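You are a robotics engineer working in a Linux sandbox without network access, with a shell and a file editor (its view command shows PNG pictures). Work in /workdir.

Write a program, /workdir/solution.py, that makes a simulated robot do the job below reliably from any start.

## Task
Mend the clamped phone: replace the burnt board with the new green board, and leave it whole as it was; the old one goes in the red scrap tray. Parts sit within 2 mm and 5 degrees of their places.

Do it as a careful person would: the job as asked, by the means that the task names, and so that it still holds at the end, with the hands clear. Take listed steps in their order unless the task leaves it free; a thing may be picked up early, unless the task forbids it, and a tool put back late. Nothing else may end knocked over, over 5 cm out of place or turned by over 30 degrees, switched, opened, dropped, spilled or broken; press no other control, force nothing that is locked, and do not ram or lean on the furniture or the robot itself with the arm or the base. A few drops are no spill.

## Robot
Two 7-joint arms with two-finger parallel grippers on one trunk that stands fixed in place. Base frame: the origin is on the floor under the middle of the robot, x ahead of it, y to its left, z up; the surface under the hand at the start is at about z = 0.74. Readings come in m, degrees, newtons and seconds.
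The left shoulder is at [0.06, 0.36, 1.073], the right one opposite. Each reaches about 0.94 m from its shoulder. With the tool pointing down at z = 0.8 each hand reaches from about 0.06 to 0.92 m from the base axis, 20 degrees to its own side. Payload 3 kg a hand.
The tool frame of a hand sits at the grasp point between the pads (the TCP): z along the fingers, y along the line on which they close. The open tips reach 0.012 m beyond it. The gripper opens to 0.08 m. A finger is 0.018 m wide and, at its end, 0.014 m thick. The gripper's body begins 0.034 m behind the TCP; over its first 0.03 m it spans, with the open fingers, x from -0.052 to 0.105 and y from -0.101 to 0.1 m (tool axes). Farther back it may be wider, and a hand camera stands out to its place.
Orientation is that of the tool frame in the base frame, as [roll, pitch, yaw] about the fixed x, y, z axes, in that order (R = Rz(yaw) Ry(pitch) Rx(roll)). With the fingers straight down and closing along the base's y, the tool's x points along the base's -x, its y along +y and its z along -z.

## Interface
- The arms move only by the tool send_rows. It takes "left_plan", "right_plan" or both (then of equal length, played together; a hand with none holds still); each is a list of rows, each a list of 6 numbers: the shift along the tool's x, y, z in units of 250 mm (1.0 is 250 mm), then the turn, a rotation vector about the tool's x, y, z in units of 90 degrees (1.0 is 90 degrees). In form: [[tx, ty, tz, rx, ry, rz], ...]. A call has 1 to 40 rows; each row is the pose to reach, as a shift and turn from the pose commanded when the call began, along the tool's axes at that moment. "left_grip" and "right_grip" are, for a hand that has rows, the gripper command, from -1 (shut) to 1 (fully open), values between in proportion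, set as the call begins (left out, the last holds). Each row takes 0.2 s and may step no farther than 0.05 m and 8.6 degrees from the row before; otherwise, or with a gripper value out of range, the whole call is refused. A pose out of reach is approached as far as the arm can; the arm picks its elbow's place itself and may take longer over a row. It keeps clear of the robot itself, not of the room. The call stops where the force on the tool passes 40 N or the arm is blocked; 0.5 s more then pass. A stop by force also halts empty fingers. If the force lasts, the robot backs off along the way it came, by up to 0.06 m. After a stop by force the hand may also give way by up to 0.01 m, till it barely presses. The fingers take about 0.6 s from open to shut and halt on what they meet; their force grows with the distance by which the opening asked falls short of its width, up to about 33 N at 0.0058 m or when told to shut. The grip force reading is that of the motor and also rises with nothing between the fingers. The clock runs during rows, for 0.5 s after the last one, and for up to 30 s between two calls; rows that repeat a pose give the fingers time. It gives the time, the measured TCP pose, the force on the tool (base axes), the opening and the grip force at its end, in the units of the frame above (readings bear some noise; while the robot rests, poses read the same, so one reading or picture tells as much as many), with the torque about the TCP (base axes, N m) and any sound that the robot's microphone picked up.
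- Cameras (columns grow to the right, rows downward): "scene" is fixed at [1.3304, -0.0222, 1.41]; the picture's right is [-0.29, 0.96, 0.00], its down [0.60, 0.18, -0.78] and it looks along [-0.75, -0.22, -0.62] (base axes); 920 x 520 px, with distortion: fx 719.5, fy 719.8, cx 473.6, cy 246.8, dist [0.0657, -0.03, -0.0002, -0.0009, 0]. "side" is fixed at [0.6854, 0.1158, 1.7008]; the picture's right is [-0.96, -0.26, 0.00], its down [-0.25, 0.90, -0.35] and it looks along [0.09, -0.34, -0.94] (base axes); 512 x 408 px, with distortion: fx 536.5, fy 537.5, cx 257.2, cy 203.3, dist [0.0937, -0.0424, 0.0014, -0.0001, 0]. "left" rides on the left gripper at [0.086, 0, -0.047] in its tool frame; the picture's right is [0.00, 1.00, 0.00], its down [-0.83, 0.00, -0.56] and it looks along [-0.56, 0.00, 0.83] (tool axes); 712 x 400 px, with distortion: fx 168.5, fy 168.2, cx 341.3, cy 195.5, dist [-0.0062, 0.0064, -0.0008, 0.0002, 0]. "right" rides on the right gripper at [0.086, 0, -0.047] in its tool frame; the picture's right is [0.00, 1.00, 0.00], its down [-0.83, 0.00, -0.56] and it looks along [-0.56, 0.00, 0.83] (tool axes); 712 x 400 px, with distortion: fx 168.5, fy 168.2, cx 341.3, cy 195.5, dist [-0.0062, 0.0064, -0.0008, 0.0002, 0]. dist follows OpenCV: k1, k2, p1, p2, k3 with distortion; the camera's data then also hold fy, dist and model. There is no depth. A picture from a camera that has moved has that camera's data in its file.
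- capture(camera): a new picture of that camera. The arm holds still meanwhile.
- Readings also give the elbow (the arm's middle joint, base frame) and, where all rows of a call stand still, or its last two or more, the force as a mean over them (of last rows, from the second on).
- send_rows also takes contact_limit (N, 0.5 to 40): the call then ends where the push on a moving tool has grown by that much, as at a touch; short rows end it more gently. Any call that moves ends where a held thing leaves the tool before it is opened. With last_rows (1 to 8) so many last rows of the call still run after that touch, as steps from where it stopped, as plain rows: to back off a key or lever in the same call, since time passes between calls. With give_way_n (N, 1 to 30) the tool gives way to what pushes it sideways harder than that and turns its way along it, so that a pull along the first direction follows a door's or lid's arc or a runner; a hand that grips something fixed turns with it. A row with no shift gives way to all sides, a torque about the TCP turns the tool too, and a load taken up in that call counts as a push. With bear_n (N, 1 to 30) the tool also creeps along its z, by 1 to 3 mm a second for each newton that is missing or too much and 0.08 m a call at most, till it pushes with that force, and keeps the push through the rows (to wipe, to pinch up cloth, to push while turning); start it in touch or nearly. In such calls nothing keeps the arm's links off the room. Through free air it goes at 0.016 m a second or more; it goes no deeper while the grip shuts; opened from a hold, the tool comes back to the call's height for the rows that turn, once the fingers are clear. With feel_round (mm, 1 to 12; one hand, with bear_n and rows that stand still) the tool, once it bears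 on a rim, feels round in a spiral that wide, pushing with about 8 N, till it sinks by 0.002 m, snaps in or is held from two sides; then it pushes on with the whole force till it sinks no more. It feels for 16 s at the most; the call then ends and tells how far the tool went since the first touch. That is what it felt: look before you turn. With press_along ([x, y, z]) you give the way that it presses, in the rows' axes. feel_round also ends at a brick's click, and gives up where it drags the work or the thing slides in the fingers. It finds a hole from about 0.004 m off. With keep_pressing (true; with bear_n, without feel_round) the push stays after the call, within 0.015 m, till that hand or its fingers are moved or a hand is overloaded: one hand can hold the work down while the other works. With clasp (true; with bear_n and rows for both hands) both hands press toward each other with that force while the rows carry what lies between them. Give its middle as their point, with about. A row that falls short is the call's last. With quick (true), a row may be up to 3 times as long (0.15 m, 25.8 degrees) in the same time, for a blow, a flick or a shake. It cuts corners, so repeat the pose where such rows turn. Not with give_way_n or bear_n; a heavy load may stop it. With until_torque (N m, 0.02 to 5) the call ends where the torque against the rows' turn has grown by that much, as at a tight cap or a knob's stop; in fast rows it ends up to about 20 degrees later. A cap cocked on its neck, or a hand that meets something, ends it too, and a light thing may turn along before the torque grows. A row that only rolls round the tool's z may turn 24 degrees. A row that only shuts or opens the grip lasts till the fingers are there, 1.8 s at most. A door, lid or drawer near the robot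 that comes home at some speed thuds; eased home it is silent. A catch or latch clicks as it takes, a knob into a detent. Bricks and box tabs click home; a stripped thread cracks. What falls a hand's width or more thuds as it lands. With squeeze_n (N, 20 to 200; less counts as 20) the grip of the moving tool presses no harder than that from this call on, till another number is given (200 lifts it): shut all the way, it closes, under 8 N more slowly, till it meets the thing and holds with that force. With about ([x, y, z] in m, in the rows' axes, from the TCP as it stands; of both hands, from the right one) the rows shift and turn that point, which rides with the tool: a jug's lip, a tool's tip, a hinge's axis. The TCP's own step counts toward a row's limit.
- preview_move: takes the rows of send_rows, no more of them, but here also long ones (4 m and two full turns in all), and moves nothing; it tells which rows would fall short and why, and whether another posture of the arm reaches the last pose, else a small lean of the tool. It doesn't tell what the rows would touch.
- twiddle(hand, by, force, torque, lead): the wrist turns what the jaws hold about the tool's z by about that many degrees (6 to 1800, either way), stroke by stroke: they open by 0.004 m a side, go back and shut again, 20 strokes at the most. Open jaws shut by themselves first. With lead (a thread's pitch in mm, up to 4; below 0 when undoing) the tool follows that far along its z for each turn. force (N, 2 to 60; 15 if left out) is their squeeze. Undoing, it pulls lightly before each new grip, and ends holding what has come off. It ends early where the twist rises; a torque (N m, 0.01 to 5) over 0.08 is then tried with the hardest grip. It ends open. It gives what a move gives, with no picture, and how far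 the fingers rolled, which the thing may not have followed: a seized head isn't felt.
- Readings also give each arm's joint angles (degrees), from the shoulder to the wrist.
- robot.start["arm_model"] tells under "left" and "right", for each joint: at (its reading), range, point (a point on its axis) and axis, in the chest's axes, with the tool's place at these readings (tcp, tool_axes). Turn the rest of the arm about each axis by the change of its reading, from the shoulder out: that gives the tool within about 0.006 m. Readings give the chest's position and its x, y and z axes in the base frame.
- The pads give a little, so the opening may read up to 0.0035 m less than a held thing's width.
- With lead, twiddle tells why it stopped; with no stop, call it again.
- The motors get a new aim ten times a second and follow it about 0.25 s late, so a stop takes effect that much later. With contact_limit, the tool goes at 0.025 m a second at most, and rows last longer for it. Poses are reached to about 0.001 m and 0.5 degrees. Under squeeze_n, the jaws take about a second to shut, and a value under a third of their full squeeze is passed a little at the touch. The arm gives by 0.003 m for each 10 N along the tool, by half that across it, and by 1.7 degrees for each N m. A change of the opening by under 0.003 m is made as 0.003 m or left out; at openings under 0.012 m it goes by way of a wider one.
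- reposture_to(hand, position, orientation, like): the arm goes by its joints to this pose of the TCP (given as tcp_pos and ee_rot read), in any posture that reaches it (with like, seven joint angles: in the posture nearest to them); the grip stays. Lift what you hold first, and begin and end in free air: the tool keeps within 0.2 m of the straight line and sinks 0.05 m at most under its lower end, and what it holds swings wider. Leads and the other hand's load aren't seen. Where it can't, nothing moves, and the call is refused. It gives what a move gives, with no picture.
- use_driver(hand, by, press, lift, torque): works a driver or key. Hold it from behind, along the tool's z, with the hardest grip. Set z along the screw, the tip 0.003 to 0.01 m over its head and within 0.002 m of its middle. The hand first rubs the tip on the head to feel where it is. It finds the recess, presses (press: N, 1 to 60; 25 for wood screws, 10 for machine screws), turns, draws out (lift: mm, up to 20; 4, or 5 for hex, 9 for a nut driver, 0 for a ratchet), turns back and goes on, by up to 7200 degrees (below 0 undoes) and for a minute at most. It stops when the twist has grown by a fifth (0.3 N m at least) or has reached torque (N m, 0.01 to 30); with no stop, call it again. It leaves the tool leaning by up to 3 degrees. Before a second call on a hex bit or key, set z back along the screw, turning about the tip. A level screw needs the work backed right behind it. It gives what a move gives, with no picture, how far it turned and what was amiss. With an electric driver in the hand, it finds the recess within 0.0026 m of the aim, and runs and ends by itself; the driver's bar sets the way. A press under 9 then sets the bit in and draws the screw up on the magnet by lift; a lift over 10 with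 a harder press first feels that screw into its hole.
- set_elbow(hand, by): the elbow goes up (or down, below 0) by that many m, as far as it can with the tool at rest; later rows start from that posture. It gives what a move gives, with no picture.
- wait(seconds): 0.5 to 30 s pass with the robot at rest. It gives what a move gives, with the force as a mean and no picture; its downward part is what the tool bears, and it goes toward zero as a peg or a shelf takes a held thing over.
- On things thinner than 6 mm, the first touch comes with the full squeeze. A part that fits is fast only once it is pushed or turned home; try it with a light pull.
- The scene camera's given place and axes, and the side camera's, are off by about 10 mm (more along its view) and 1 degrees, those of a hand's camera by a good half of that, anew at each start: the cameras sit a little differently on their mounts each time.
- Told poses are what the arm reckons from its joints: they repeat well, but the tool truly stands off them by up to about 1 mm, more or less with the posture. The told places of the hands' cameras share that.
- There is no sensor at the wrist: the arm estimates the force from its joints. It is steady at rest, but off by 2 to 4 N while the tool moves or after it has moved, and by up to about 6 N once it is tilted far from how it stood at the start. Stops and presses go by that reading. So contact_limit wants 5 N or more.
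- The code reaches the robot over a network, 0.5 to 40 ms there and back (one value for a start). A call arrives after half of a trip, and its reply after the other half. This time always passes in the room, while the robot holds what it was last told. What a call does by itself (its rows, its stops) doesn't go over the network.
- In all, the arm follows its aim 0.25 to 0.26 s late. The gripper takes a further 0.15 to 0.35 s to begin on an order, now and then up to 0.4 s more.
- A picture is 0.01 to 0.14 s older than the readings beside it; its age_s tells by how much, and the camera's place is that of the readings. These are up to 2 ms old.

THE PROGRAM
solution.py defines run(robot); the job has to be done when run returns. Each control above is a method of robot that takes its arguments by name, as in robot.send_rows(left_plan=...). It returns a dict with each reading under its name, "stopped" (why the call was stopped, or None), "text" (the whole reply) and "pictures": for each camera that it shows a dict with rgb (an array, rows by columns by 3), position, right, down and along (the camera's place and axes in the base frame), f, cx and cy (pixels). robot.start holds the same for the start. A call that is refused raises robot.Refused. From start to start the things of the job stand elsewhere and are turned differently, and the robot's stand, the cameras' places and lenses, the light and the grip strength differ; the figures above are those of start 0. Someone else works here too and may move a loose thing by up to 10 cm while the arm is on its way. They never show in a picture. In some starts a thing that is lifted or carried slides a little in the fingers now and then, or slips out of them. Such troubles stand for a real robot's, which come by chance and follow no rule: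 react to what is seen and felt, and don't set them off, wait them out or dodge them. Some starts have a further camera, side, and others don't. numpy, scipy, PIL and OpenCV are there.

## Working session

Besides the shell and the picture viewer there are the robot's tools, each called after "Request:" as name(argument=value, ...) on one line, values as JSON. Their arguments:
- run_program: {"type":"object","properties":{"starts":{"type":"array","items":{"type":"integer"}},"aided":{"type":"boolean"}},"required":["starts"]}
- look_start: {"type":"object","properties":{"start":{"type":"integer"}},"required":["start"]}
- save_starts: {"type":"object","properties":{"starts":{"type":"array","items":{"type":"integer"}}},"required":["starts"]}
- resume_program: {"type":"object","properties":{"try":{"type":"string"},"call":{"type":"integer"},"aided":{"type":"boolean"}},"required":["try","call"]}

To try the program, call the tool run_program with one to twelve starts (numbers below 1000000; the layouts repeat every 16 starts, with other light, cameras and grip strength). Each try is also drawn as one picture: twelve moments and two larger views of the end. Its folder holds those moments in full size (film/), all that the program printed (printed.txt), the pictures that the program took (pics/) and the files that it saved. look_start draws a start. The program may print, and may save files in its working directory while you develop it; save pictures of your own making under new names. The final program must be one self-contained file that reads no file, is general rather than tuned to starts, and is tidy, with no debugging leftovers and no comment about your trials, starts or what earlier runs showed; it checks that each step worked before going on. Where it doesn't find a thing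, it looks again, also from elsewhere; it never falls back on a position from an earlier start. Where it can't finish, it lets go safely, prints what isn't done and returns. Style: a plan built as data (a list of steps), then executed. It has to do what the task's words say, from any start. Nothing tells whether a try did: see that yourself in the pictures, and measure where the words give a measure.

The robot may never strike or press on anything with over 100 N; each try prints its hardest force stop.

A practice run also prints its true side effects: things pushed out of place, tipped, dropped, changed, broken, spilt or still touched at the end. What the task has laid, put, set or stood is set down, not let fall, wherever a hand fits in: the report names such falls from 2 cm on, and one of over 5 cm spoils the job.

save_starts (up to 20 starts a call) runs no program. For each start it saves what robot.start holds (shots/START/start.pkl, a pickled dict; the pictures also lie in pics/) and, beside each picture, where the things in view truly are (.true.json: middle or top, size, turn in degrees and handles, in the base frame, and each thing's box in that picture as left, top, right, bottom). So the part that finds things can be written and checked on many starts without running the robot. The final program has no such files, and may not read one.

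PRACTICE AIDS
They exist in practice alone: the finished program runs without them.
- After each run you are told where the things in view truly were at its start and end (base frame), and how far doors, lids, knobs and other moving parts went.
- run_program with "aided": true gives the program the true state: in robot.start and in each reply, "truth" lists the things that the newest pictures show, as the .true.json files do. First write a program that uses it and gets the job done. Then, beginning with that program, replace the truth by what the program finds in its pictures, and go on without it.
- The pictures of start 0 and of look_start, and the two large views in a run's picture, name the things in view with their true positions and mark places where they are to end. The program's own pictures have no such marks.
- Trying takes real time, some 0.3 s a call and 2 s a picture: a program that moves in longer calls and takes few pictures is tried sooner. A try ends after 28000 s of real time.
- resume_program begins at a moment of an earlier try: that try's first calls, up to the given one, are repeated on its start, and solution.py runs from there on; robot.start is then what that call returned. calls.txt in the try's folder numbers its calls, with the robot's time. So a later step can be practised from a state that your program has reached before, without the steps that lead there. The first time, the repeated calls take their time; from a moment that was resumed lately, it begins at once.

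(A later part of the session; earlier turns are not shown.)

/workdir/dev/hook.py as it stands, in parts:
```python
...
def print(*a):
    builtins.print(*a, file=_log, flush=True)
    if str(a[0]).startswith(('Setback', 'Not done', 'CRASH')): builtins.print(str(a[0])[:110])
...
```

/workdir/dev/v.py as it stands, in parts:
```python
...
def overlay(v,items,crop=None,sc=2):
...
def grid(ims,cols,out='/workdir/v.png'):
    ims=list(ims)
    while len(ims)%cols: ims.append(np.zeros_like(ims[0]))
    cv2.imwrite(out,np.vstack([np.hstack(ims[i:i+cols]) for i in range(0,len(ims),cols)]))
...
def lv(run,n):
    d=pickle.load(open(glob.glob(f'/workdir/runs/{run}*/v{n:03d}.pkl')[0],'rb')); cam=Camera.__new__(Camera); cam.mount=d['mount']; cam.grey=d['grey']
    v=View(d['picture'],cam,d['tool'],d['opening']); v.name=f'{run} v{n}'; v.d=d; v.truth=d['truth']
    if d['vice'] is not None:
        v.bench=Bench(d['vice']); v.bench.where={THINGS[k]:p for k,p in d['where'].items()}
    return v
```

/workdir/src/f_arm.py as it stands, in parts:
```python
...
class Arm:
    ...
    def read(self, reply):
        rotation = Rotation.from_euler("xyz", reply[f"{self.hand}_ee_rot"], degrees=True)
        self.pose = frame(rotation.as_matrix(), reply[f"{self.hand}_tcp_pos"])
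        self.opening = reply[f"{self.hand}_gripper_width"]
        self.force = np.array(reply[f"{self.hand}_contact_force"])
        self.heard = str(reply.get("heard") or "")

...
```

```bash
cd /workdir; for n in 5 6 11; do echo == $n; grep -B3 -A9 -m1 'Setback' runs/015_start$n/log.txt | grep -v 'measure' | cut -c1-200; done; grep -A60 -m1 Setback runs/015_start11/log.txt | grep -E 'measure|hunt|in_hand' | cut -c1-170 | head -12
cat > t.py <<'E'
exec(open('dev/v.py').read())
ims=[]
for r,ns in (('015_start5',(31,32)),('015_start6',(31,32)),('015_start11',(26,27))):
    for n in ns:
        try: ims.append(overlay(lv(r,n),[],(130,0,580,290),2))
        except Exception as e: print(r,n,e)
grid(ims,2)
E
python t.py
```

```text
== 5
  look v030 call 122 t 166.0 [714.2 -203.4 793.2 h90.0 t179.9]
  in_hand new board 0.3 0.0 0.2 0.0 -0.1 0.0 0.93 [714.2 -203.4 781.5 h90.0 t0.0] TRUE [0.714, -0.203, 0.784] foot [0.782, 0.785] h90 t0
    play 4 to [836.1 -203.5 814.9 h90.0 t179.8] e -0.0 0.0 -0.1 0.0 0.1 0.0 F [-0.1  1.   0.1] w 0.0  
    play 6 to [829.5 -204.6 868.1 h90.1 t180.0] e 0.2 0.1 -0.1 -0.1 -0.1 0.1 F [-1.3  1.2  0.5] w 0.0  
  look v031 call 126 t 171.3 [829.6 -204.4 868.2 h90.0 t179.9]
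  hunt new board [774.6 -205.8 741.0 h-90.4 t19.5] 0.54 TRUE [0.777, -0.204, 0.758] foot [0.748, 0.767] h-90 t158
== 6
  look v030 call 123 t 170.9 [714.0 -203.0 793.2 h89.5 t180.0]
  in_hand new board 0.2 -0.5 -0.0 -0.1 -0.0 0.0 0.85 [714.5 -202.6 780.9 h89.5 t0.1] TRUE [0.714, -0.203, 0.783] foot [0.782, 0.785] h90 t0
    play 4 to [788.2 -203.3 815.5 h89.5 t179.7] e -0.0 -0.1 0.0 -0.1 0.1 -0.0 F [-1.2 -0.2  1.3] w 0.0  
    play 7 to [829.5 -204.8 867.7 h89.4 t180.0] e 0.2 -0.5 -0.4 0.1 -0.2 0.0 F [-1.1 -1.6  2. ] w 0.0  
  look v031 call 127 t 175.8 [829.0 -204.6 868.1 h89.4 t179.8]
  hunt new board [754.4 -200.0 750.0 h86.8 t2.1] 0.85 TRUE [0.754, -0.201, 0.75] foot [0.748, 0.751] h89 t0
== 11
  look v025 call 103 t 144.7 [835.3 -202.5 814.2 h89.7 t179.9]
  in_hand burnt board -0.1 0.3 -0.3 0.2 -0.1 -0.1 0.75 [835.0 -202.5 802.3 h89.4 t0.2] TRUE [0.836, -0.202, 0.805] foot [0.803, 0.806] h90 t0
    play 4 to [631.7 -202.0 794.3 h89.6 t179.9] e 0.1 -0.0 -0.1 0.0 0.0 0.0 F [-1.1 -0.4 -0.5] w 0.0  
    play 14 to [829.4 -204.2 868.0 h89.6 t180.0] e -0.1 -0.7 0.3 0.2 -0.0 -0.0 F [ 0.5 -0.7 -0.9] w 0.0  
  look v026 call 107 t 152.4 [828.7 -204.3 867.7 h89.6 t179.8]
  hunt burnt board [713.3 -202.6 754.1 h89.6 t0.0] 0.91 TRUE [0.646, -0.201, 0.759] foot [0.75, 0.767] h90 t19
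Setback (put the burnt board in the scrap tray): the arm stopped: stopped in row 13 (right hand): the held thing left the tool; the commanded pose is now the measured one
   measure burnt board 1 [709.3 -204.1 747.2 h89.5 t0.0] 0.9 seat  TRUE [0.646, -0.201, 0.759] foot [0.75, 0.767] h90 t19
   measure burnt board 1 [713.3 -202.6 754.1 h89.6 t0.0] 0.91 seat  TRUE [0.646, -0.201, 0.759] foot [0.75, 0.767] h90 t19
   measure burnt board 1 [834.7 -263.0 740.9 h88.1 t0.0] 0.06 seat  TRUE [0.646, -0.201, 0.759] foot [0.75, 0.767] h90 t19
   measure burnt board 1 [703.1 -205.7 737.6 h89.0 t2.9] 0.9 seat  TRUE [0.646, -0.201, 0.759] foot [0.75, 0.767] h90 t19
   measure burnt board 1 [715.9 -200.6 758.6 h88.2 t2.1] 0.79 seat  TRUE [0.646, -0.201, 0.759] foot [0.75, 0.767] h90 t19
  hunt burnt board [713.3 -202.6 754.1 h89.6 t0.0] 0.91 TRUE [0.646, -0.201, 0.759] foot [0.75, 0.767] h90 t19
   measure burnt board 2 [713.7 -202.3 755.2 h89.3 t0.0] 0.92 seat  TRUE [0.646, -0.201, 0.759] foot [0.75, 0.767] h90 t19
   measure burnt board 1 [714.0 -203.9 754.8 h89.1 t0.0] 0.98 seat  TRUE [0.646, -0.201, 0.759] foot [0.75, 0.767] h90 t19
   measure burnt board 2 [713.8 -202.4 755.4 h89.2 t0.0] 0.62 seat  TRUE [0.646, -0.201, 0.759] foot [0.75, 0.767] h90 t19
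  in_hand burnt board -0.2 0.5 0.3 0.1 -0.2 0.3 0.86 [713.4 -202.3 782.3 h89.5 t0.2] TRUE [0.645, -0.201, 0.759] foot [0.75, 0.767] h90 t19
  in_hand burnt board 0.0 0.5 0.5 0.1 -0.4 0.3 0.83 [630.9 -202.3 782.7 h90.0 t0.5] TRUE [0.645, -0.201, 0.759] foot [0.75, 0.767] h90 t19
```

View /workdir/v.png

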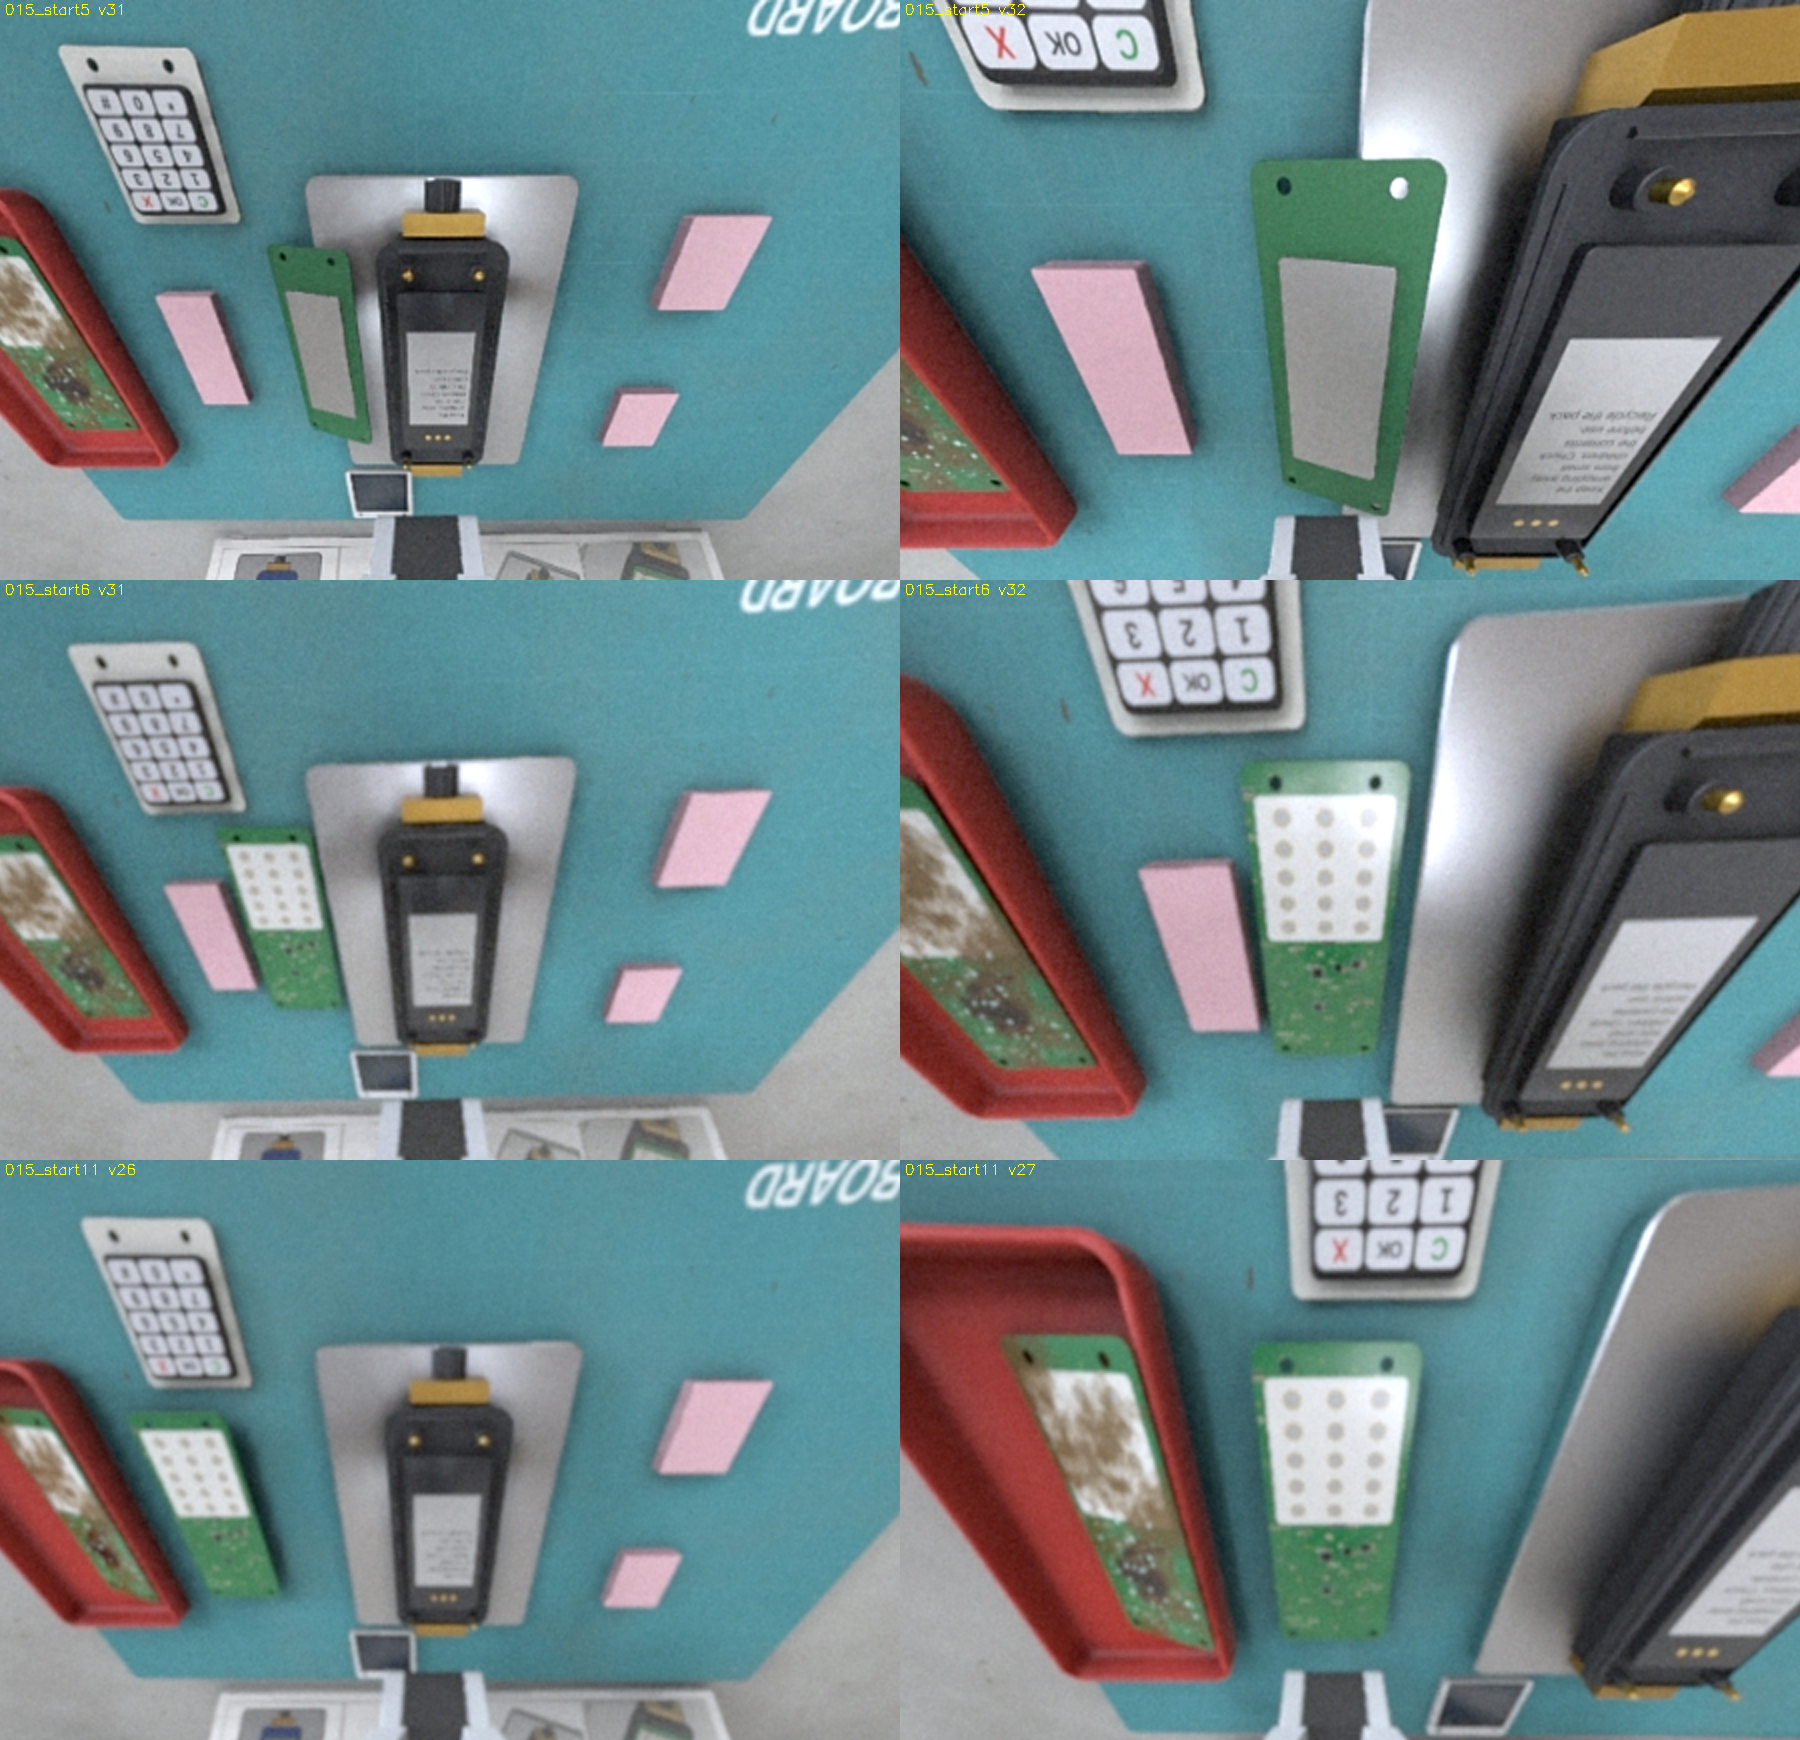

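```bash
cd /workdir && ls && wc -l src/*.py dev/*.py && cat build.sh && cat src/a_base.py src/b_view.py src/c_edges.py
```

```text
__pycache__
build.sh
dev
m_scene_a.png
m_scene_b.png
m_side.png
pics
runs
shots
solution.py
src
start0
t.py
t2.py
t3.py
v.png
v2.png
z1.png
z2.png
  104 src/a_base.py
   92 src/b_view.py
  175 src/c_edges.py
   63 src/d_search.py
   99 src/e_parts.py
   93 src/f_arm.py
   75 src/g_bench.py
   71 src/h_sight.py
  382 src/i_job.py
   17 dev/e1.py
   20 dev/e2.py
   48 dev/e3.py
   17 dev/e4.py
   19 dev/e5.py
   71 dev/e6.py
   20 dev/e7.py
   44 dev/e8.py
    7 dev/e9.py
   17 dev/geo.py
   53 dev/hook.py
   79 dev/lib0.py
   10 dev/mont.py
   12 dev/orth.py
    3 dev/quiet.py
   72 dev/v.py
 1663 total
#!/bin/sh
# build.sh [extra files...]: solution.py from src, plus any dev files
cd /workdir; cat src/[a-z]_*.py "$@" > solution.py; python -m py_compile solution.py && wc -l solution.py
import math
from dataclasses import dataclass, field
from functools import cached_property
from itertools import product

import cv2
import numpy as np
from scipy.optimize import least_squares
from scipy.spatial.transform import Rotation

MM = 0.001
UP = np.array([0.0, 0.0, 1.0])


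# ------------------------------------------------------------------ poses (4 x 4 matrices)

def frame(rotation=None, place=(0, 0, 0)):
    pose = np.eye(4)
    if rotation is not None:
        pose[:3, :3] = rotation
    pose[:3, 3] = place
    return pose


def shift(x=0.0, y=0.0, z=0.0):
    return frame(None, (x, y, z))


def turn(axis, degrees):
    return frame(Rotation.from_euler(axis, degrees, degrees=True).as_matrix())


def nudge(step):
    """The pose of a step given as a shift and a rotation vector."""
    return frame(Rotation.from_rotvec(step[3:6]).as_matrix(), step[:3])


def inverse(pose):
    return frame(pose[:3, :3].T, -pose[:3, :3].T @ pose[:3, 3])


def difference(start, end):
    """The step, in the axes of start, that leads to end."""
    step = inverse(start) @ end
    return np.r_[step[:3, 3], Rotation.from_matrix(step[:3, :3]).as_rotvec()]


def between(start, end, share):
    return start @ nudge(share * difference(start, end))


def place_points(pose, points):
    return points @ pose[:3, :3].T + pose[:3, 3]


def heading(pose):
    return math.degrees(math.atan2(pose[1, 0], pose[0, 0]))


def tilt(pose):
    return math.degrees(math.acos(np.clip(pose[2, 2], -1, 1)))


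def level(place, degrees):
    return frame(None, place) @ turn("z", degrees)


def raised(pose, by):
    return shift(z=by) @ pose


def at_height(pose, z):
    return raised(pose, z - pose[2, 3])


def distance(a, b):
    return float(np.linalg.norm(a[:3, 3] - b[:3, 3]))


def angle(a, b):
    return math.degrees(np.linalg.norm(difference(a, b)[3:]))


OVER = turn("x", 180)


def block(pose, x0, x1, y0, y1, z0, z1):
    """A solid: a pose with its low and high corner, which are given in mm."""
    return pose, np.array([x0, y0, z0]) * MM, np.array([x1, y1, z1]) * MM


def crossing(solid, points, ways, margin=0.0):
    """How far along their ways the points enter and leave a solid that is widened by margin."""
    pose, low, high = solid
    start, ways, wider = place_points(inverse(pose), points), ways @ pose[:3, :3], margin * np.array([1, 1, 0])
    ways = np.where(abs(ways) < 1e-9, 1e-9, ways)
    a, b = (low - wider - start) / ways, (high + wider - start) / ways
    return np.minimum(a, b).max(axis=-1), np.maximum(a, b).min(axis=-1)


def lattice(x0, x1, y0, y1, z, spacing):
    """Points that cover a level rectangle given in mm."""
    xs, ys = (np.linspace(a, b, math.ceil(abs(b - a) / spacing) + 1) for a, b in ((x0, x1), (y0, y1)))
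    return np.array([(x, y, z) for x in xs for y in ys]) * MM


# ------------------------------------------------------------------ pictures

CHANNELS = {
    "light": (0.33, 0.34, 0.33),
    "white": (0.6, 0.0, 0.4),
    "blue": (0.0, -1.0, 1.0),
    "olive": (0.0, 1.0, -1.0),
    "brass": (0.6, 0.4, -1.0),
    "teal": (-1.0, 0.5, 0.5),
    "red": (1.0, -0.5, -0.5),
}


class Camera:
    """What stays the same between the pictures of one camera: its colour cast and its seat on the mount."""

    def __init__(self, picture):
        self.mount = np.eye(4)
        pixels = cv2.blur(picture["rgb"], (5, 5))[::4, ::4].reshape(-1, 3).astype(np.float32)
        pixels = pixels[(pixels.min(axis=1) > 40) & (pixels.max(axis=1) < 245)]
        self.grey = np.ones(3, np.float32)
        for spread in (0.35, 0.2, 0.12):
            even = pixels / self.grey
            plain = even.max(axis=1) - even.min(axis=1) < spread * even.mean(axis=1)
            if plain.sum() > 50:
                self.grey = np.median(pixels[plain] / pixels[plain].mean(axis=1, keepdims=True), axis=0)


class View:
    """One picture with its geometry; a hand's picture also knows where the fingers are."""

    def __init__(self, picture, camera, tool=None, opening=0.0):
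        self.picture, self.camera, self.tool, self.opening = picture, camera, tool, opening
        axes = np.column_stack([picture["right"], picture["down"], picture["along"]])
        self.told = frame(Rotation.from_matrix(axes).as_matrix(), picture["position"])
        rgb = picture["rgb"].astype(np.float32) / camera.grey
        self.rgb = (rgb / np.percentile(rgb[::4, ::4].mean(axis=2), 70)).astype(np.float32)
        self.channels = {}

    @property
    def pose(self):
        return self.told @ self.camera.mount

    def channel(self, name):
        if name not in self.channels:
            mix = cv2.GaussianBlur(self.rgb @ np.float32(CHANNELS[name]), (0, 0), 0.6)
            self.channels[name] = mix / (cv2.GaussianBlur(self.rgb.mean(axis=2), (0, 0), 10) + 0.15)
        return self.channels[name]

    def project(self, points, pose=None):
        pose = self.pose if pose is None else pose
        local = (points - pose[:3, 3]) @ pose[:3, :3]
        depth = np.maximum(local[..., 2], 1e-3)
        x, y = np.clip(local[..., 0] / depth, -2.6, 2.6), np.clip(local[..., 1] / depth, -2.6, 2.6)
        k1, k2, p1, p2, k3 = self.picture.get("dist", np.zeros(5))
        r2 = np.minimum(x * x + y * y, 1.5 * (self.picture["cx"] / self.picture["f"]) ** 2)
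        gain = 1 + r2 * (k1 + r2 * (k2 + r2 * k3))
        u = x * gain + 2 * p1 * x * y + p2 * (r2 + 2 * x * x)
        v = y * gain + 2 * p2 * x * y + p1 * (r2 + 2 * y * y)
        return np.stack([self.picture["f"] * u + self.picture["cx"],
                         self.picture.get("fy", self.picture["f"]) * v + self.picture["cy"]], axis=-1)

    @cached_property
    def clear(self):
        """1 where the picture shows the room, 0 on its rim and on the gripper."""
        mask = np.zeros(self.rgb.shape[:2], np.float32)
        mask[3:-3, 3:-3] = 1
        if self.tool is not None:
            inner = self.opening / 2 + MM
            solids = [box(-0.052, 0.032, -0.1, 0.1, -0.04, -0.034)]
            for side in (-1, 1):
                solids.append(box(-0.01, 0.01, side * inner, side * (inner + 0.015), -0.01, 0.013))
                solids.append(box(-0.012, 0.012, side * inner, side * (inner + 0.028), -0.036, -0.008))
            for corners in solids:
                outline = self.project(place_points(self.tool, corners)).astype(np.int32)
                cv2.fillConvexPoly(mask, cv2.convexHull(outline), 0)
        return mask

    def shows(self, pixels):
        return sample(self.clear, pixels, cv2.BORDER_CONSTANT) > 0.99


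def box(x0, x1, y0, y1, z0, z1):
    return np.array(list(product((x0, x1), (y0, y1), (z0, z1))), float)


def sample(image, pixels, border=cv2.BORDER_REPLICATE):
    grid = pixels.reshape(len(pixels), -1, 2).astype(np.float32)
    values = cv2.remap(image, grid, None, cv2.INTER_LINEAR, borderMode=border)
    return values.reshape(pixels.shape[:-1] + image.shape[2:])


# ------------------------------------------------------------------ fitting a drawing's edges to pictures

BRIGHTER, DARKER, GROOVE, EITHER = range(4)
FACE, BRINK, FOOT, WALL = range(4)


@dataclass
class Edges:
    """Points on the edges of a thing, each with the way out of the patch that it bounds.

    look tells how the patch differs from what lies outside. when tells from where the edge counts: whenever
    its FACE is seen, as the BRINK of a hidden wall, as the FOOT of a wall in view, or as a WALL's upper edge.
    """
    point: np.ndarray
    out: np.ndarray
    face: np.ndarray
    channel: np.ndarray
    look: np.ndarray
    when: np.ndarray
    weight: np.ndarray

    def __add__(self, other):
        return Edges(*(np.concatenate([a, b]) for a, b in zip(vars(self).values(), vars(other).values())))

    def __getitem__(self, chosen):
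        return Edges(*(a[chosen] for a in vars(self).values()))

    def moved(self, pose):
        return Edges(place_points(pose, self.point), self.out @ pose[:3, :3].T, self.face @ pose[:3, :3].T,
                     self.channel, self.look, self.when, self.weight)


def edges(outline, z, channel, look, when=FACE, weight=1.0, face=1):
    """Edges from an outline (points and ways out, in mm) at the height z."""
    point, out = outline
    n = len(point)
    return Edges(np.c_[point, np.full(n, z)] * MM, np.c_[out, np.zeros(n)], np.tile(face * UP, (n, 1)),
                 np.full(n, channel), np.full(n, look), np.full(n, when), np.full(n, float(weight)))


def line(start, end, out, spacing=2.0):
    n = max(2, round(math.dist(start, end) / spacing))
    return np.linspace(start, end, n), np.tile(np.array(out, float), (n, 1))


def circle(x, y, radius, n=8):
    turns = np.arange(n) * 2 * np.pi / n
    out = np.c_[np.cos(turns), np.sin(turns)]
    return (x, y) + radius * out, out


def joined(outlines):
    return tuple(np.concatenate(column) for column in zip(*outlines))


def rectangle(x0, x1, half, corner=1.5, spacing=2.0):
    """The straight sides of a rectangle that lies evenly about the x axis."""
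    a, b, c = x0 + corner, x1 - corner, half - corner
    return joined([line((a, half), (b, half), (0, 1), spacing), line((a, -half), (b, -half), (0, -1), spacing),
                   line((x0, -c), (x0, c), (-1, 0), spacing), line((x1, -c), (x1, c), (1, 0), spacing)])


def slab(outline, bottom, top, channel, look, weight=1.0, face=1):
    """The edges that a slab's upper and lower rims give it against the background."""
    near, far = (top, bottom) if face > 0 else (bottom, top)
    return (edges(outline, near, channel, look, BRINK, weight, face)
            + edges(outline, far, channel, look, FOOT, weight, face))


@dataclass
class Matches:
    """The edges that a view should show, and the lines in the picture that were found for them."""
    view: View
    edges: Edges
    normal: np.ndarray
    target: np.ndarray
    strength: np.ndarray

    def misses(self, pose, mount):
        pixels = self.view.project(place_points(pose, self.edges.point), self.view.told @ mount)
        return np.einsum("ij,ij->i", pixels, self.normal) - self.target


def hidden(view, points, solids):
    behind = np.zeros(len(points), bool)
    for solid in solids:
        enter, leave = crossing(solid, points, view.pose[:3, 3] - points)
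        behind |= (enter < leave) & (leave > 0.01) & (enter < 1)
    return behind


def match(view, drawing, pose, reach, solids=()):
    """Looks across each visible edge, up to reach pixels, for the line in the picture that belongs to it."""
    placed = drawing.moved(pose)
    sight = view.pose[:3, 3] - placed.point
    sight /= np.linalg.norm(sight, axis=1, keepdims=True)
    wall = np.einsum("ij,ij->i", sight, placed.out)
    pixel = view.project(placed.point)
    seen = np.choose(placed.when, [True, wall <= 0.02, wall > 0.02, wall > 0.02])
    seen &= (np.einsum("ij,ij->i", sight, placed.face) > 0.15) & view.shows(pixel)
    seen &= ~hidden(view, placed.point, solids)
    if not seen.any():
        return None
    placed, pixel = placed[seen], pixel[seen]
    along = view.project(placed.point + MM * np.cross(placed.face, placed.out)) - pixel
    along /= np.linalg.norm(along, axis=1, keepdims=True) + 1e-9
    normal = along[:, ::-1] * (1, -1)
    outward = np.einsum("ij,ij->i", view.project(placed.point + MM * placed.out) - pixel, normal)
    normal *= np.where(outward < 0, -1, 1)[:, None]

    steps = np.arange(-reach - 2, reach + 2.01, 0.5)
    strip = (pixel[:, None, None] + steps[:, None, None] * normal[:, None, None]
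             + np.array([-0.8, 0, 0.8])[:, None] * along[:, None, None])
    profile = np.zeros(strip.shape[:2])
    for name in set(placed.channel):
        rows = placed.channel == name
        profile[rows] = sample(view.channel(name), strip[rows]).mean(axis=2)
    fall = profile[:, 1:-5] - profile[:, 5:-1]
    hollow = (profile[:, :-6] + profile[:, 6:]) / 2 - profile[:, 3:-3]
    answer = np.choose(placed.look[:, None], [fall, -fall, 2 * hollow, abs(fall)])
    before, here, after, offsets = answer[:, :-2], answer[:, 1:-1], answer[:, 2:], steps[4:-4]
    peaks = np.where((here >= before) & (here > after), np.sqrt(np.maximum(here, 0)), 0)
    best = np.argmax(peaks * np.exp(-0.5 * (offsets / (0.8 * reach)) ** 2), axis=1)
    pick = np.arange(len(best)), best
    bend = np.minimum(before[pick] - 2 * here[pick] + after[pick], -1e-9)
    offset = offsets[best] + np.clip(0.25 * (before[pick] - after[pick]) / bend, -0.25, 0.25)
    strength = np.clip((peaks[pick] ** 2 - 0.025) / 0.075, 0, 1)
    return Matches(view, drawing[seen], normal, np.einsum("ij,ij->i", pixel, normal) + offset, strength)


def spread(x, y, z, roll, pitch, yaw):
    """How far a pose may be off, given in mm and degrees along its own axes."""
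    return np.r_[np.array([x, y, z]) * MM, np.radians([roll, pitch, yaw])]


FREE = spread(10, 10, 10, 20, 20, 20)
LYING = spread(10, 10, 10, 0.03, 0.03, 10)
FIXED_HEIGHT = spread(10, 10, 0.01, 0.03, 0.03, 10)
MOUNT = spread(8, 8, 8, 0.7, 0.7, 0.7)


def fit(drawing, guess, views, leeway=FREE, reaches=(6, 4, 2.5, 1.5, 1.5), solids=(), calibrate=False):
    """The pose near guess at which the drawing lies on the pictures, and the share of its edges found there.

    With calibrate, the seat of the views' camera on its mount is fitted too.
    """
    pose, camera = guess, views[0].camera
    scales = np.r_[leeway, MOUNT] if calibrate else leeway
    for reach in reaches:
        found = [m for m in (match(v, drawing, pose, reach, solids) for v in views) if m]
        if not found:
            return pose, 0.0
        trust = np.concatenate([m.strength * m.edges.weight for m in found])

        def misses(step):
            mounts = [m.view.camera.mount @ nudge(step[6:]) if calibrate else m.view.camera.mount for m in found]
            return np.concatenate([m.misses(pose @ nudge(step), mount) for m, mount in zip(found, mounts)])

        miss = misses(np.zeros(len(scales)))
        slopes = np.column_stack([(misses(1e-5 * unit) - miss) / 1e-5 for unit in np.eye(len(scales))])
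        drift = difference(guess, pose)
        if calibrate:
            drift = np.r_[drift, difference(np.eye(4), camera.mount)]
        step = np.zeros(len(scales))
        for width in (reach, reach / 2, reach / 3, reach / 3):
            weight = trust / (1 + ((miss + slopes @ step) / width) ** 2)
            step = -np.linalg.solve(slopes.T @ (weight[:, None] * slopes) + np.diag(scales ** -2.0),
                                    slopes.T @ (weight * miss) + drift / scales ** 2)
        pose = pose @ nudge(step)
        if calibrate:
            camera.mount = camera.mount @ nudge(step[6:])
    agree = np.exp(-0.5 * ((miss + slopes @ step) / 0.8) ** 2)
    return pose, float(trust @ agree / sum(m.edges.weight.sum() for m in found))
```

```bash
cd /workdir && cat src/d_search.py src/e_parts.py src/f_arm.py
```

```text
# ------------------------------------------------------------------ searching pictures for a coloured sketch

CELL = 1.5


def traits(rgb):
    """Brightness and two measures of colour, on a common scale."""
    mean = rgb.mean(axis=-1)
    return np.stack([np.log(mean + 0.25), (rgb[..., 0] - rgb[..., 1]) / (mean + 0.15),
                     (rgb[..., 2] - rgb[..., 1]) / (mean + 0.15)], axis=-1).astype(np.float32)


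def plan_view(view, pose, half):
    """The picture as it would lie on the x-y plane of pose, half cells each way, and where it is known."""
    steps = np.arange(-2 * half, 2 * half + 1) * CELL * MM / 2
    x, y = np.meshgrid(steps, steps)
    pixels = view.project(place_points(pose, np.stack([x, y, np.zeros_like(x)], axis=-1)))
    rgb = cv2.GaussianBlur(sample(view.rgb, pixels), (0, 0), 1.4)[::2, ::2]
    return rgb, view.shows(pixels)[::2, ::2]


def stencil(sketch, degrees):
    """A sketch (patches x0, x1, y0, y1, colour; None leaves a hole) turned and painted, and each cell's weight."""
    half = math.ceil(max(math.hypot(max(-p[0], p[1]), max(-p[2], p[3])) for p in sketch) / CELL)
    steps = np.arange(-2 * half, 2 * half + 1) * CELL / 2
    u, v = np.meshgrid(steps, steps)
    c, s = math.cos(math.radians(degrees)), math.sin(math.radians(degrees))
    x, y = c * u + s * v, c * v - s * u
    paint = np.zeros(x.shape + (4,), np.float32)
    for x0, x1, y0, y1, colour in sketch:
        paint[(x >= x0) & (x <= x1) & (y >= y0) & (y <= y1)] = (*colour, 1) if colour else 0
    paint = cv2.GaussianBlur(paint, (0, 0), 1.8)[::2, ::2]
    weight = paint[..., 3] ** 2 / (paint[..., 3] ** 2).sum()
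    pattern = traits(paint[..., :3] / (paint[..., 3:] + 1e-6))
    pattern[..., 0] -= (pattern[..., 0] * weight).sum()
    return pattern, weight


def search(sketch, view, planes, radius, turns, keep=4):
    """The best places of a sketch on the planes, within radius of their origins: (likeness, pose), best first."""
    stencils = [stencil(sketch, degrees) for degrees in turns]
    span = math.ceil(radius / (CELL * MM))
    found = []
    for plane in planes:
        rgb, known = plan_view(view, plane, span + len(stencils[0][1]) // 2)
        rgb[~known] = 0.8
        image = traits(rgb)
        light, energy = np.ascontiguousarray(image[..., 0]), (image ** 2).sum(axis=2)
        for degrees, (pattern, weight) in zip(turns, stencils):
            common = cv2.matchTemplate(image, pattern * weight[..., None], cv2.TM_CCORR)
            own = cv2.matchTemplate(energy, weight, cv2.TM_CCORR) - cv2.matchTemplate(light, weight, cv2.TM_CCORR) ** 2
            likeness = 2 * common / (own + (pattern ** 2 * weight[..., None]).sum())
            for _ in range(2):
                _, best, _, cell = cv2.minMaxLoc(likeness)
                found.append((best, plane @ level([(k - span) * CELL * MM for k in cell] + [0], degrees)))
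                cv2.circle(likeness, cell, 12, -1, -1)
    kept = []
    for likeness, pose in sorted(found, key=lambda item: -item[0]):
        if len(kept) < keep and all(distance(pose, other) > 0.012 or angle(pose, other) > 25 for _, other in kept):
            kept.append((likeness, pose))
    return kept


# ------------------------------------------------------------------ the things of the job
# Lengths in mm. A part's frame lies under its middle, x toward the keypad's end of the phone. The vice's frame
# lies on the mat, under the phone's middle.

BLUE, DARK, WHITE, GREEN = (0.42, 0.58, 1.05), (0.45, 0.45, 0.47), (1.45, 1.45, 1.45), (0.5, 0.9, 0.52)
SOOT, STAIN, RED, DEEP_RED = (0.66, 0.72, 0.52), (1.15, 1.1, 1.0), (1.3, 0.4, 0.36), (0.9, 0.24, 0.22)


@dataclass(eq=False)
class Thing:
    name: str
    size: tuple
    drawing: Edges
    sketch: list
    face: float
    seat: np.ndarray = field(default_factory=shift)
    grip: float = 0.0

    def solid(self, pose):
        length, width, height = self.size
        return block(pose, -length / 2, length / 2, -width / 2, width / 2, 0, height)

    @cached_property
    def underside(self):
        return lattice(-self.size[0] / 2, self.size[0] / 2, -self.size[1] / 2, self.size[1] / 2, 0, 10)


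def window(x0, x1, half):
    point, out = rectangle(x0, x1, half)
    return slab((point, -out), 11.8, 13, "blue", BRIGHTER)


def holes(x, y, z):
    return edges(joined([circle(x, side * y, 1.6) for side in (-1, 1)]), z, "light", DARKER, weight=0.5)


def key_grid():
    rows = [line((x, y - 3.5), (x, y + 3.5), (1, 0)) for x in np.arange(-1.5, 2) * 7.6 - 3 for y in (-11.35, 0, 11.35)]
    columns = [line((x - 2, y), (x + 2, y), (0, 1), 1.4) for x in np.arange(-2, 3) * 7.6 - 3 for y in (-5.68, 5.68)]
    return edges(joined(rows + columns), 6.7, "light", GROOVE)


def board_edges():
    return (edges(rectangle(3, 47, 19.1, 2.5, 1.5), 3.4, "white", BRIGHTER)
            + slab(rectangle(-55, 55, 22, 5), 1.8, 3.4, "olive", BRIGHTER, 0.5))


COVER = Thing(
    "front cover", (120, 52, 13),
    window(3.4, 46.6, 19.55) + edges(rectangle(-43.6, -6.3, 17.75), 13, "blue", DARKER)
    + slab(rectangle(-59.9, 59.9, 25.9, 9), 0, 11.3, "blue", BRIGHTER, 0.5),
    [(-60, 60, -26, 26, BLUE), (3, 47, -19, 19, (0.6, 0.6, 0.6)), (-44, -6, -18, 18, (0.6, 0.6, 0.6))],
    face=13, seat=shift(z=30.2 * MM), grip=2.5)
KEYPAD = Thing(
    "keypad", (54, 46, 7),
    key_grid() + slab(rectangle(-23.3, 17.3, 18.65, 3), 2, 4.8, "light", DARKER, 0.5)
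    + slab(rectangle(-27, 27, 23, 4), 0, 2, "white", BRIGHTER, 0.5),
    [(-30, 30, -26, 26, (0.7, 0.8, 0.8)), (-27, 27, -23, 23, WHITE), (-23.5, 17.5, -19, 19, DARK)]
    + [(x - 3.3, x + 3.3, y - 5.2, y + 5.2, WHITE) for x in np.arange(-2, 3) * 7.6 - 3 for y in (-11.35, 0, 11.35)],
    face=4, seat=shift(27.5 * MM, 0, 37.3 * MM), grip=0.5)
SCREEN = Thing(
    "screen", (53, 46, 4),
    edges(rectangle(-17.8, 24.9, 20, 2, 1.5), 4, "light", DARKER)
    + slab(rectangle(-26.5, 26.5, 23, 4), 0, 4, "white", BRIGHTER, 0.5),
    [(-29.5, 29.5, -26, 26, (0.7, 0.8, 0.8)), (-26.5, 26.5, -23, 23, WHITE), (-18, 24.5, -20, 20, DARK)],
    face=4, seat=shift(-28 * MM, 0, 37.2 * MM), grip=0.7)
BURNT = Thing(
    "burnt board", (110, 44, 3.4), board_edges(),
    [(-55, 55, -22, 22, SOOT), (-32, -10, -9, 11, (0.45, 0.4, 0.38)), (3, 47, -19, 19, STAIN)],
    face=3.4, seat=shift(z=34 * MM), grip=-0.5)
NEW = Thing(
    "new board", (110, 44, 3.4), board_edges() + holes(50, 13, 3.4),
    [(-55, 55, -22, 22, GREEN), (3, 47, -19, 19, (1.6, 1.6, 1.55))],
    face=3.4, seat=BURNT.seat, grip=-0.5)
TRAY = Thing(
    "scrap tray", (150, 76, 18),
    edges(rectangle(-74.7, 74.7, 37.7, 10, 3), 16.5, "red", BRIGHTER, BRINK)
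    + edges(rectangle(-73, 73, 36, 10, 3), 1.5, "red", BRIGHTER, FOOT, 0.3),
    [(-83, 83, -46, 46, (0.6, 0.9, 0.9)), (-75, 75, -38, 38, RED), (-71, 71, -34, 34, DEEP_RED)], face=18)
VICE = Thing(
    "vice", (160, 110, 9.2),
    edges(rectangle(-80, 80, 55, 6, 3), 9, "teal", DARKER)
    + edges(rectangle(61.5, 69, 15, 1.5, 1.5), 29, "brass", BRIGHTER, BRINK)
    + edges(rectangle(-69, -61.5, 15, 1.5, 3), 29, "brass", BRIGHTER, BRINK), [], face=9.2)
PHONE = Thing(
    "phone", (120, 52, 44), COVER.drawing.moved(COVER.seat) + key_grid().moved(KEYPAD.seat),
    [(-60, 60, -26, 26, BLUE), (3, 47, -20, 20, DARK), (6, 44, -17, 17, WHITE), (-44, -6, -18, 18, DARK)], face=43.2)
PARTS = (COVER, KEYPAD, SCREEN, BURNT, NEW)

MAT = (-155, 135, -250, 250, -8, 0)
VICE_BODY = [(-60, 60, -26, 26, 9.2, 30), (-55, 55, -21, 21, 30, 33), (-69, 69, -15, 15, 9.2, 28.5),
             (69, 82, -7, 7, 12, 27)]
PINS = [(x - 1.3, x + 1.3, y - 1.3, y + 1.3, 33, 41) for x, y in ((50, 13), (50, -13), (-50, 17), (-50, -17))]
PADS = [(-30, 30, 112, 132, 0, 8)]
TRAY_WALLS = [(-75, 75, -38, 38, 0, 4), (-75, 75, -38, -35, 0, 18), (-75, 75, 35, 38, 0, 18),
              (-75, -72, -38, 38, 0, 18), (72, 75, -38, 38, 0, 18)]
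LEAFLET = shift(-170 * MM, 0, -8 * MM) @ turn("y", 56), (-330, 0, -230, 230, -100, 0)


# ------------------------------------------------------------------ the arm

TIP = 12.3
ROW_UNITS = np.r_[np.full(3, 0.25), np.full(3, np.pi / 2)]
SHOULDERS = {"left": np.array([0.06, 0.36]), "right": np.array([0.06, -0.36])}
BODY = lattice(-52, 105, -101, 101, -34, 16)


class Setback(Exception):
    """A step went wrong in a way that a new attempt may mend."""


def fingers(opening):
    """Points on the fingers' ends and backs, in the tool's frame."""
    inner = opening / 2 / MM
    one = np.vstack([lattice(-9, 9, inner, inner + 14, TIP, 4.5), lattice(-10, 10, inner + 20, inner + 20, -6, 10),
                     lattice(-10, 10, inner + 27, inner + 27, -20, 10)])
    return np.vstack([one, one * (1, -1, 1)])


class Arm:
    """One arm with its camera. aim is the pose that the arm was last told, pose the one that it measures."""

    def __init__(self, robot, hand):
        self.robot, self.hand = robot, hand
        self.camera = Camera(robot.start["pictures"][hand])
        self.read(robot.start)
        self.aim, self.halted = self.pose, False

    def read(self, reply):
        rotation = Rotation.from_euler("xyz", reply[f"{self.hand}_ee_rot"], degrees=True)
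        self.pose = frame(rotation.as_matrix(), reply[f"{self.hand}_tcp_pos"])
        self.opening = reply[f"{self.hand}_gripper_width"]
        self.force = np.array(reply[f"{self.hand}_contact_force"])
        self.heard = str(reply.get("heard") or "")

    def plan(self, poses):
        return {f"{self.hand}_plan": [(difference(self.aim, pose) / ROW_UNITS).tolist() for pose in poses]}

    def reaches(self, *poses):
        return "fall short" not in self.robot.preview_move(**self.plan(poses))["text"]

    def play(self, poses, opening=None, **options):
        """Sends the poses as rows; tells why they were not all reached, or None."""
        if opening is not None:
            options[f"{self.hand}_grip"] = float(np.clip(opening / 0.04 - 1, -1, 1))
        for first in range(0, len(poses), 40):
            batch = poses[first:first + 40]
            reply = self.robot.send_rows(**self.plan(batch), **options)
            self.read(reply)
            why = reply["stopped"] or ("out of reach" if "out of reach" in reply["text"] else None)
            self.aim = self.pose if why else batch[-1]
            if why:
                self.halted = True
                return why
        return None

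    def rows(self, goals, pace):
        poses = [self.aim]
        for goal in goals:
            start = poses[-1]
            count = max(1, math.ceil(distance(start, goal) / pace), math.ceil(angle(start, goal) / 6))
            poses += [between(start, goal, (k + 1) / count) for k in range(count)]
        return poses[1:]

    def push(self, goal, pace=0.003, **options):
        """A move that may end in touch."""
        return self.play(self.rows([goal], pace) + [goal], **options)

    def move(self, *goals, pace=0.03, **options):
        """A move through free air, after which the arm stands still."""
        unsure, self.halted = self.halted, False
        why = self.play(self.rows(goals, pace) + [goals[-1]] * 2, **options)
        if why:
            raise Setback(f"the arm stopped: {why}")
        self.aim = between(self.aim, self.pose, 1.0 if unsure else 0.3)

    def grip(self, opening):
        self.play([self.aim], opening)

    def look(self):
        picture = self.robot.capture(camera=self.hand)["pictures"][self.hand]
        return View(picture, self.camera, self.pose, self.opening)

    def stretch(self, pose):
        return float(np.linalg.norm(pose[:2, 3] - SHOULDERS[self.hand]))

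    def drawn_in(self, pose, stretch=0.785):
        """The pose, moved toward the shoulder where it lies too far out."""
        excess = max(0.0, 1 - stretch / self.stretch(pose))
        return shift(*(excess * (SHOULDERS[self.hand] - pose[:2, 3]))) @ pose
```

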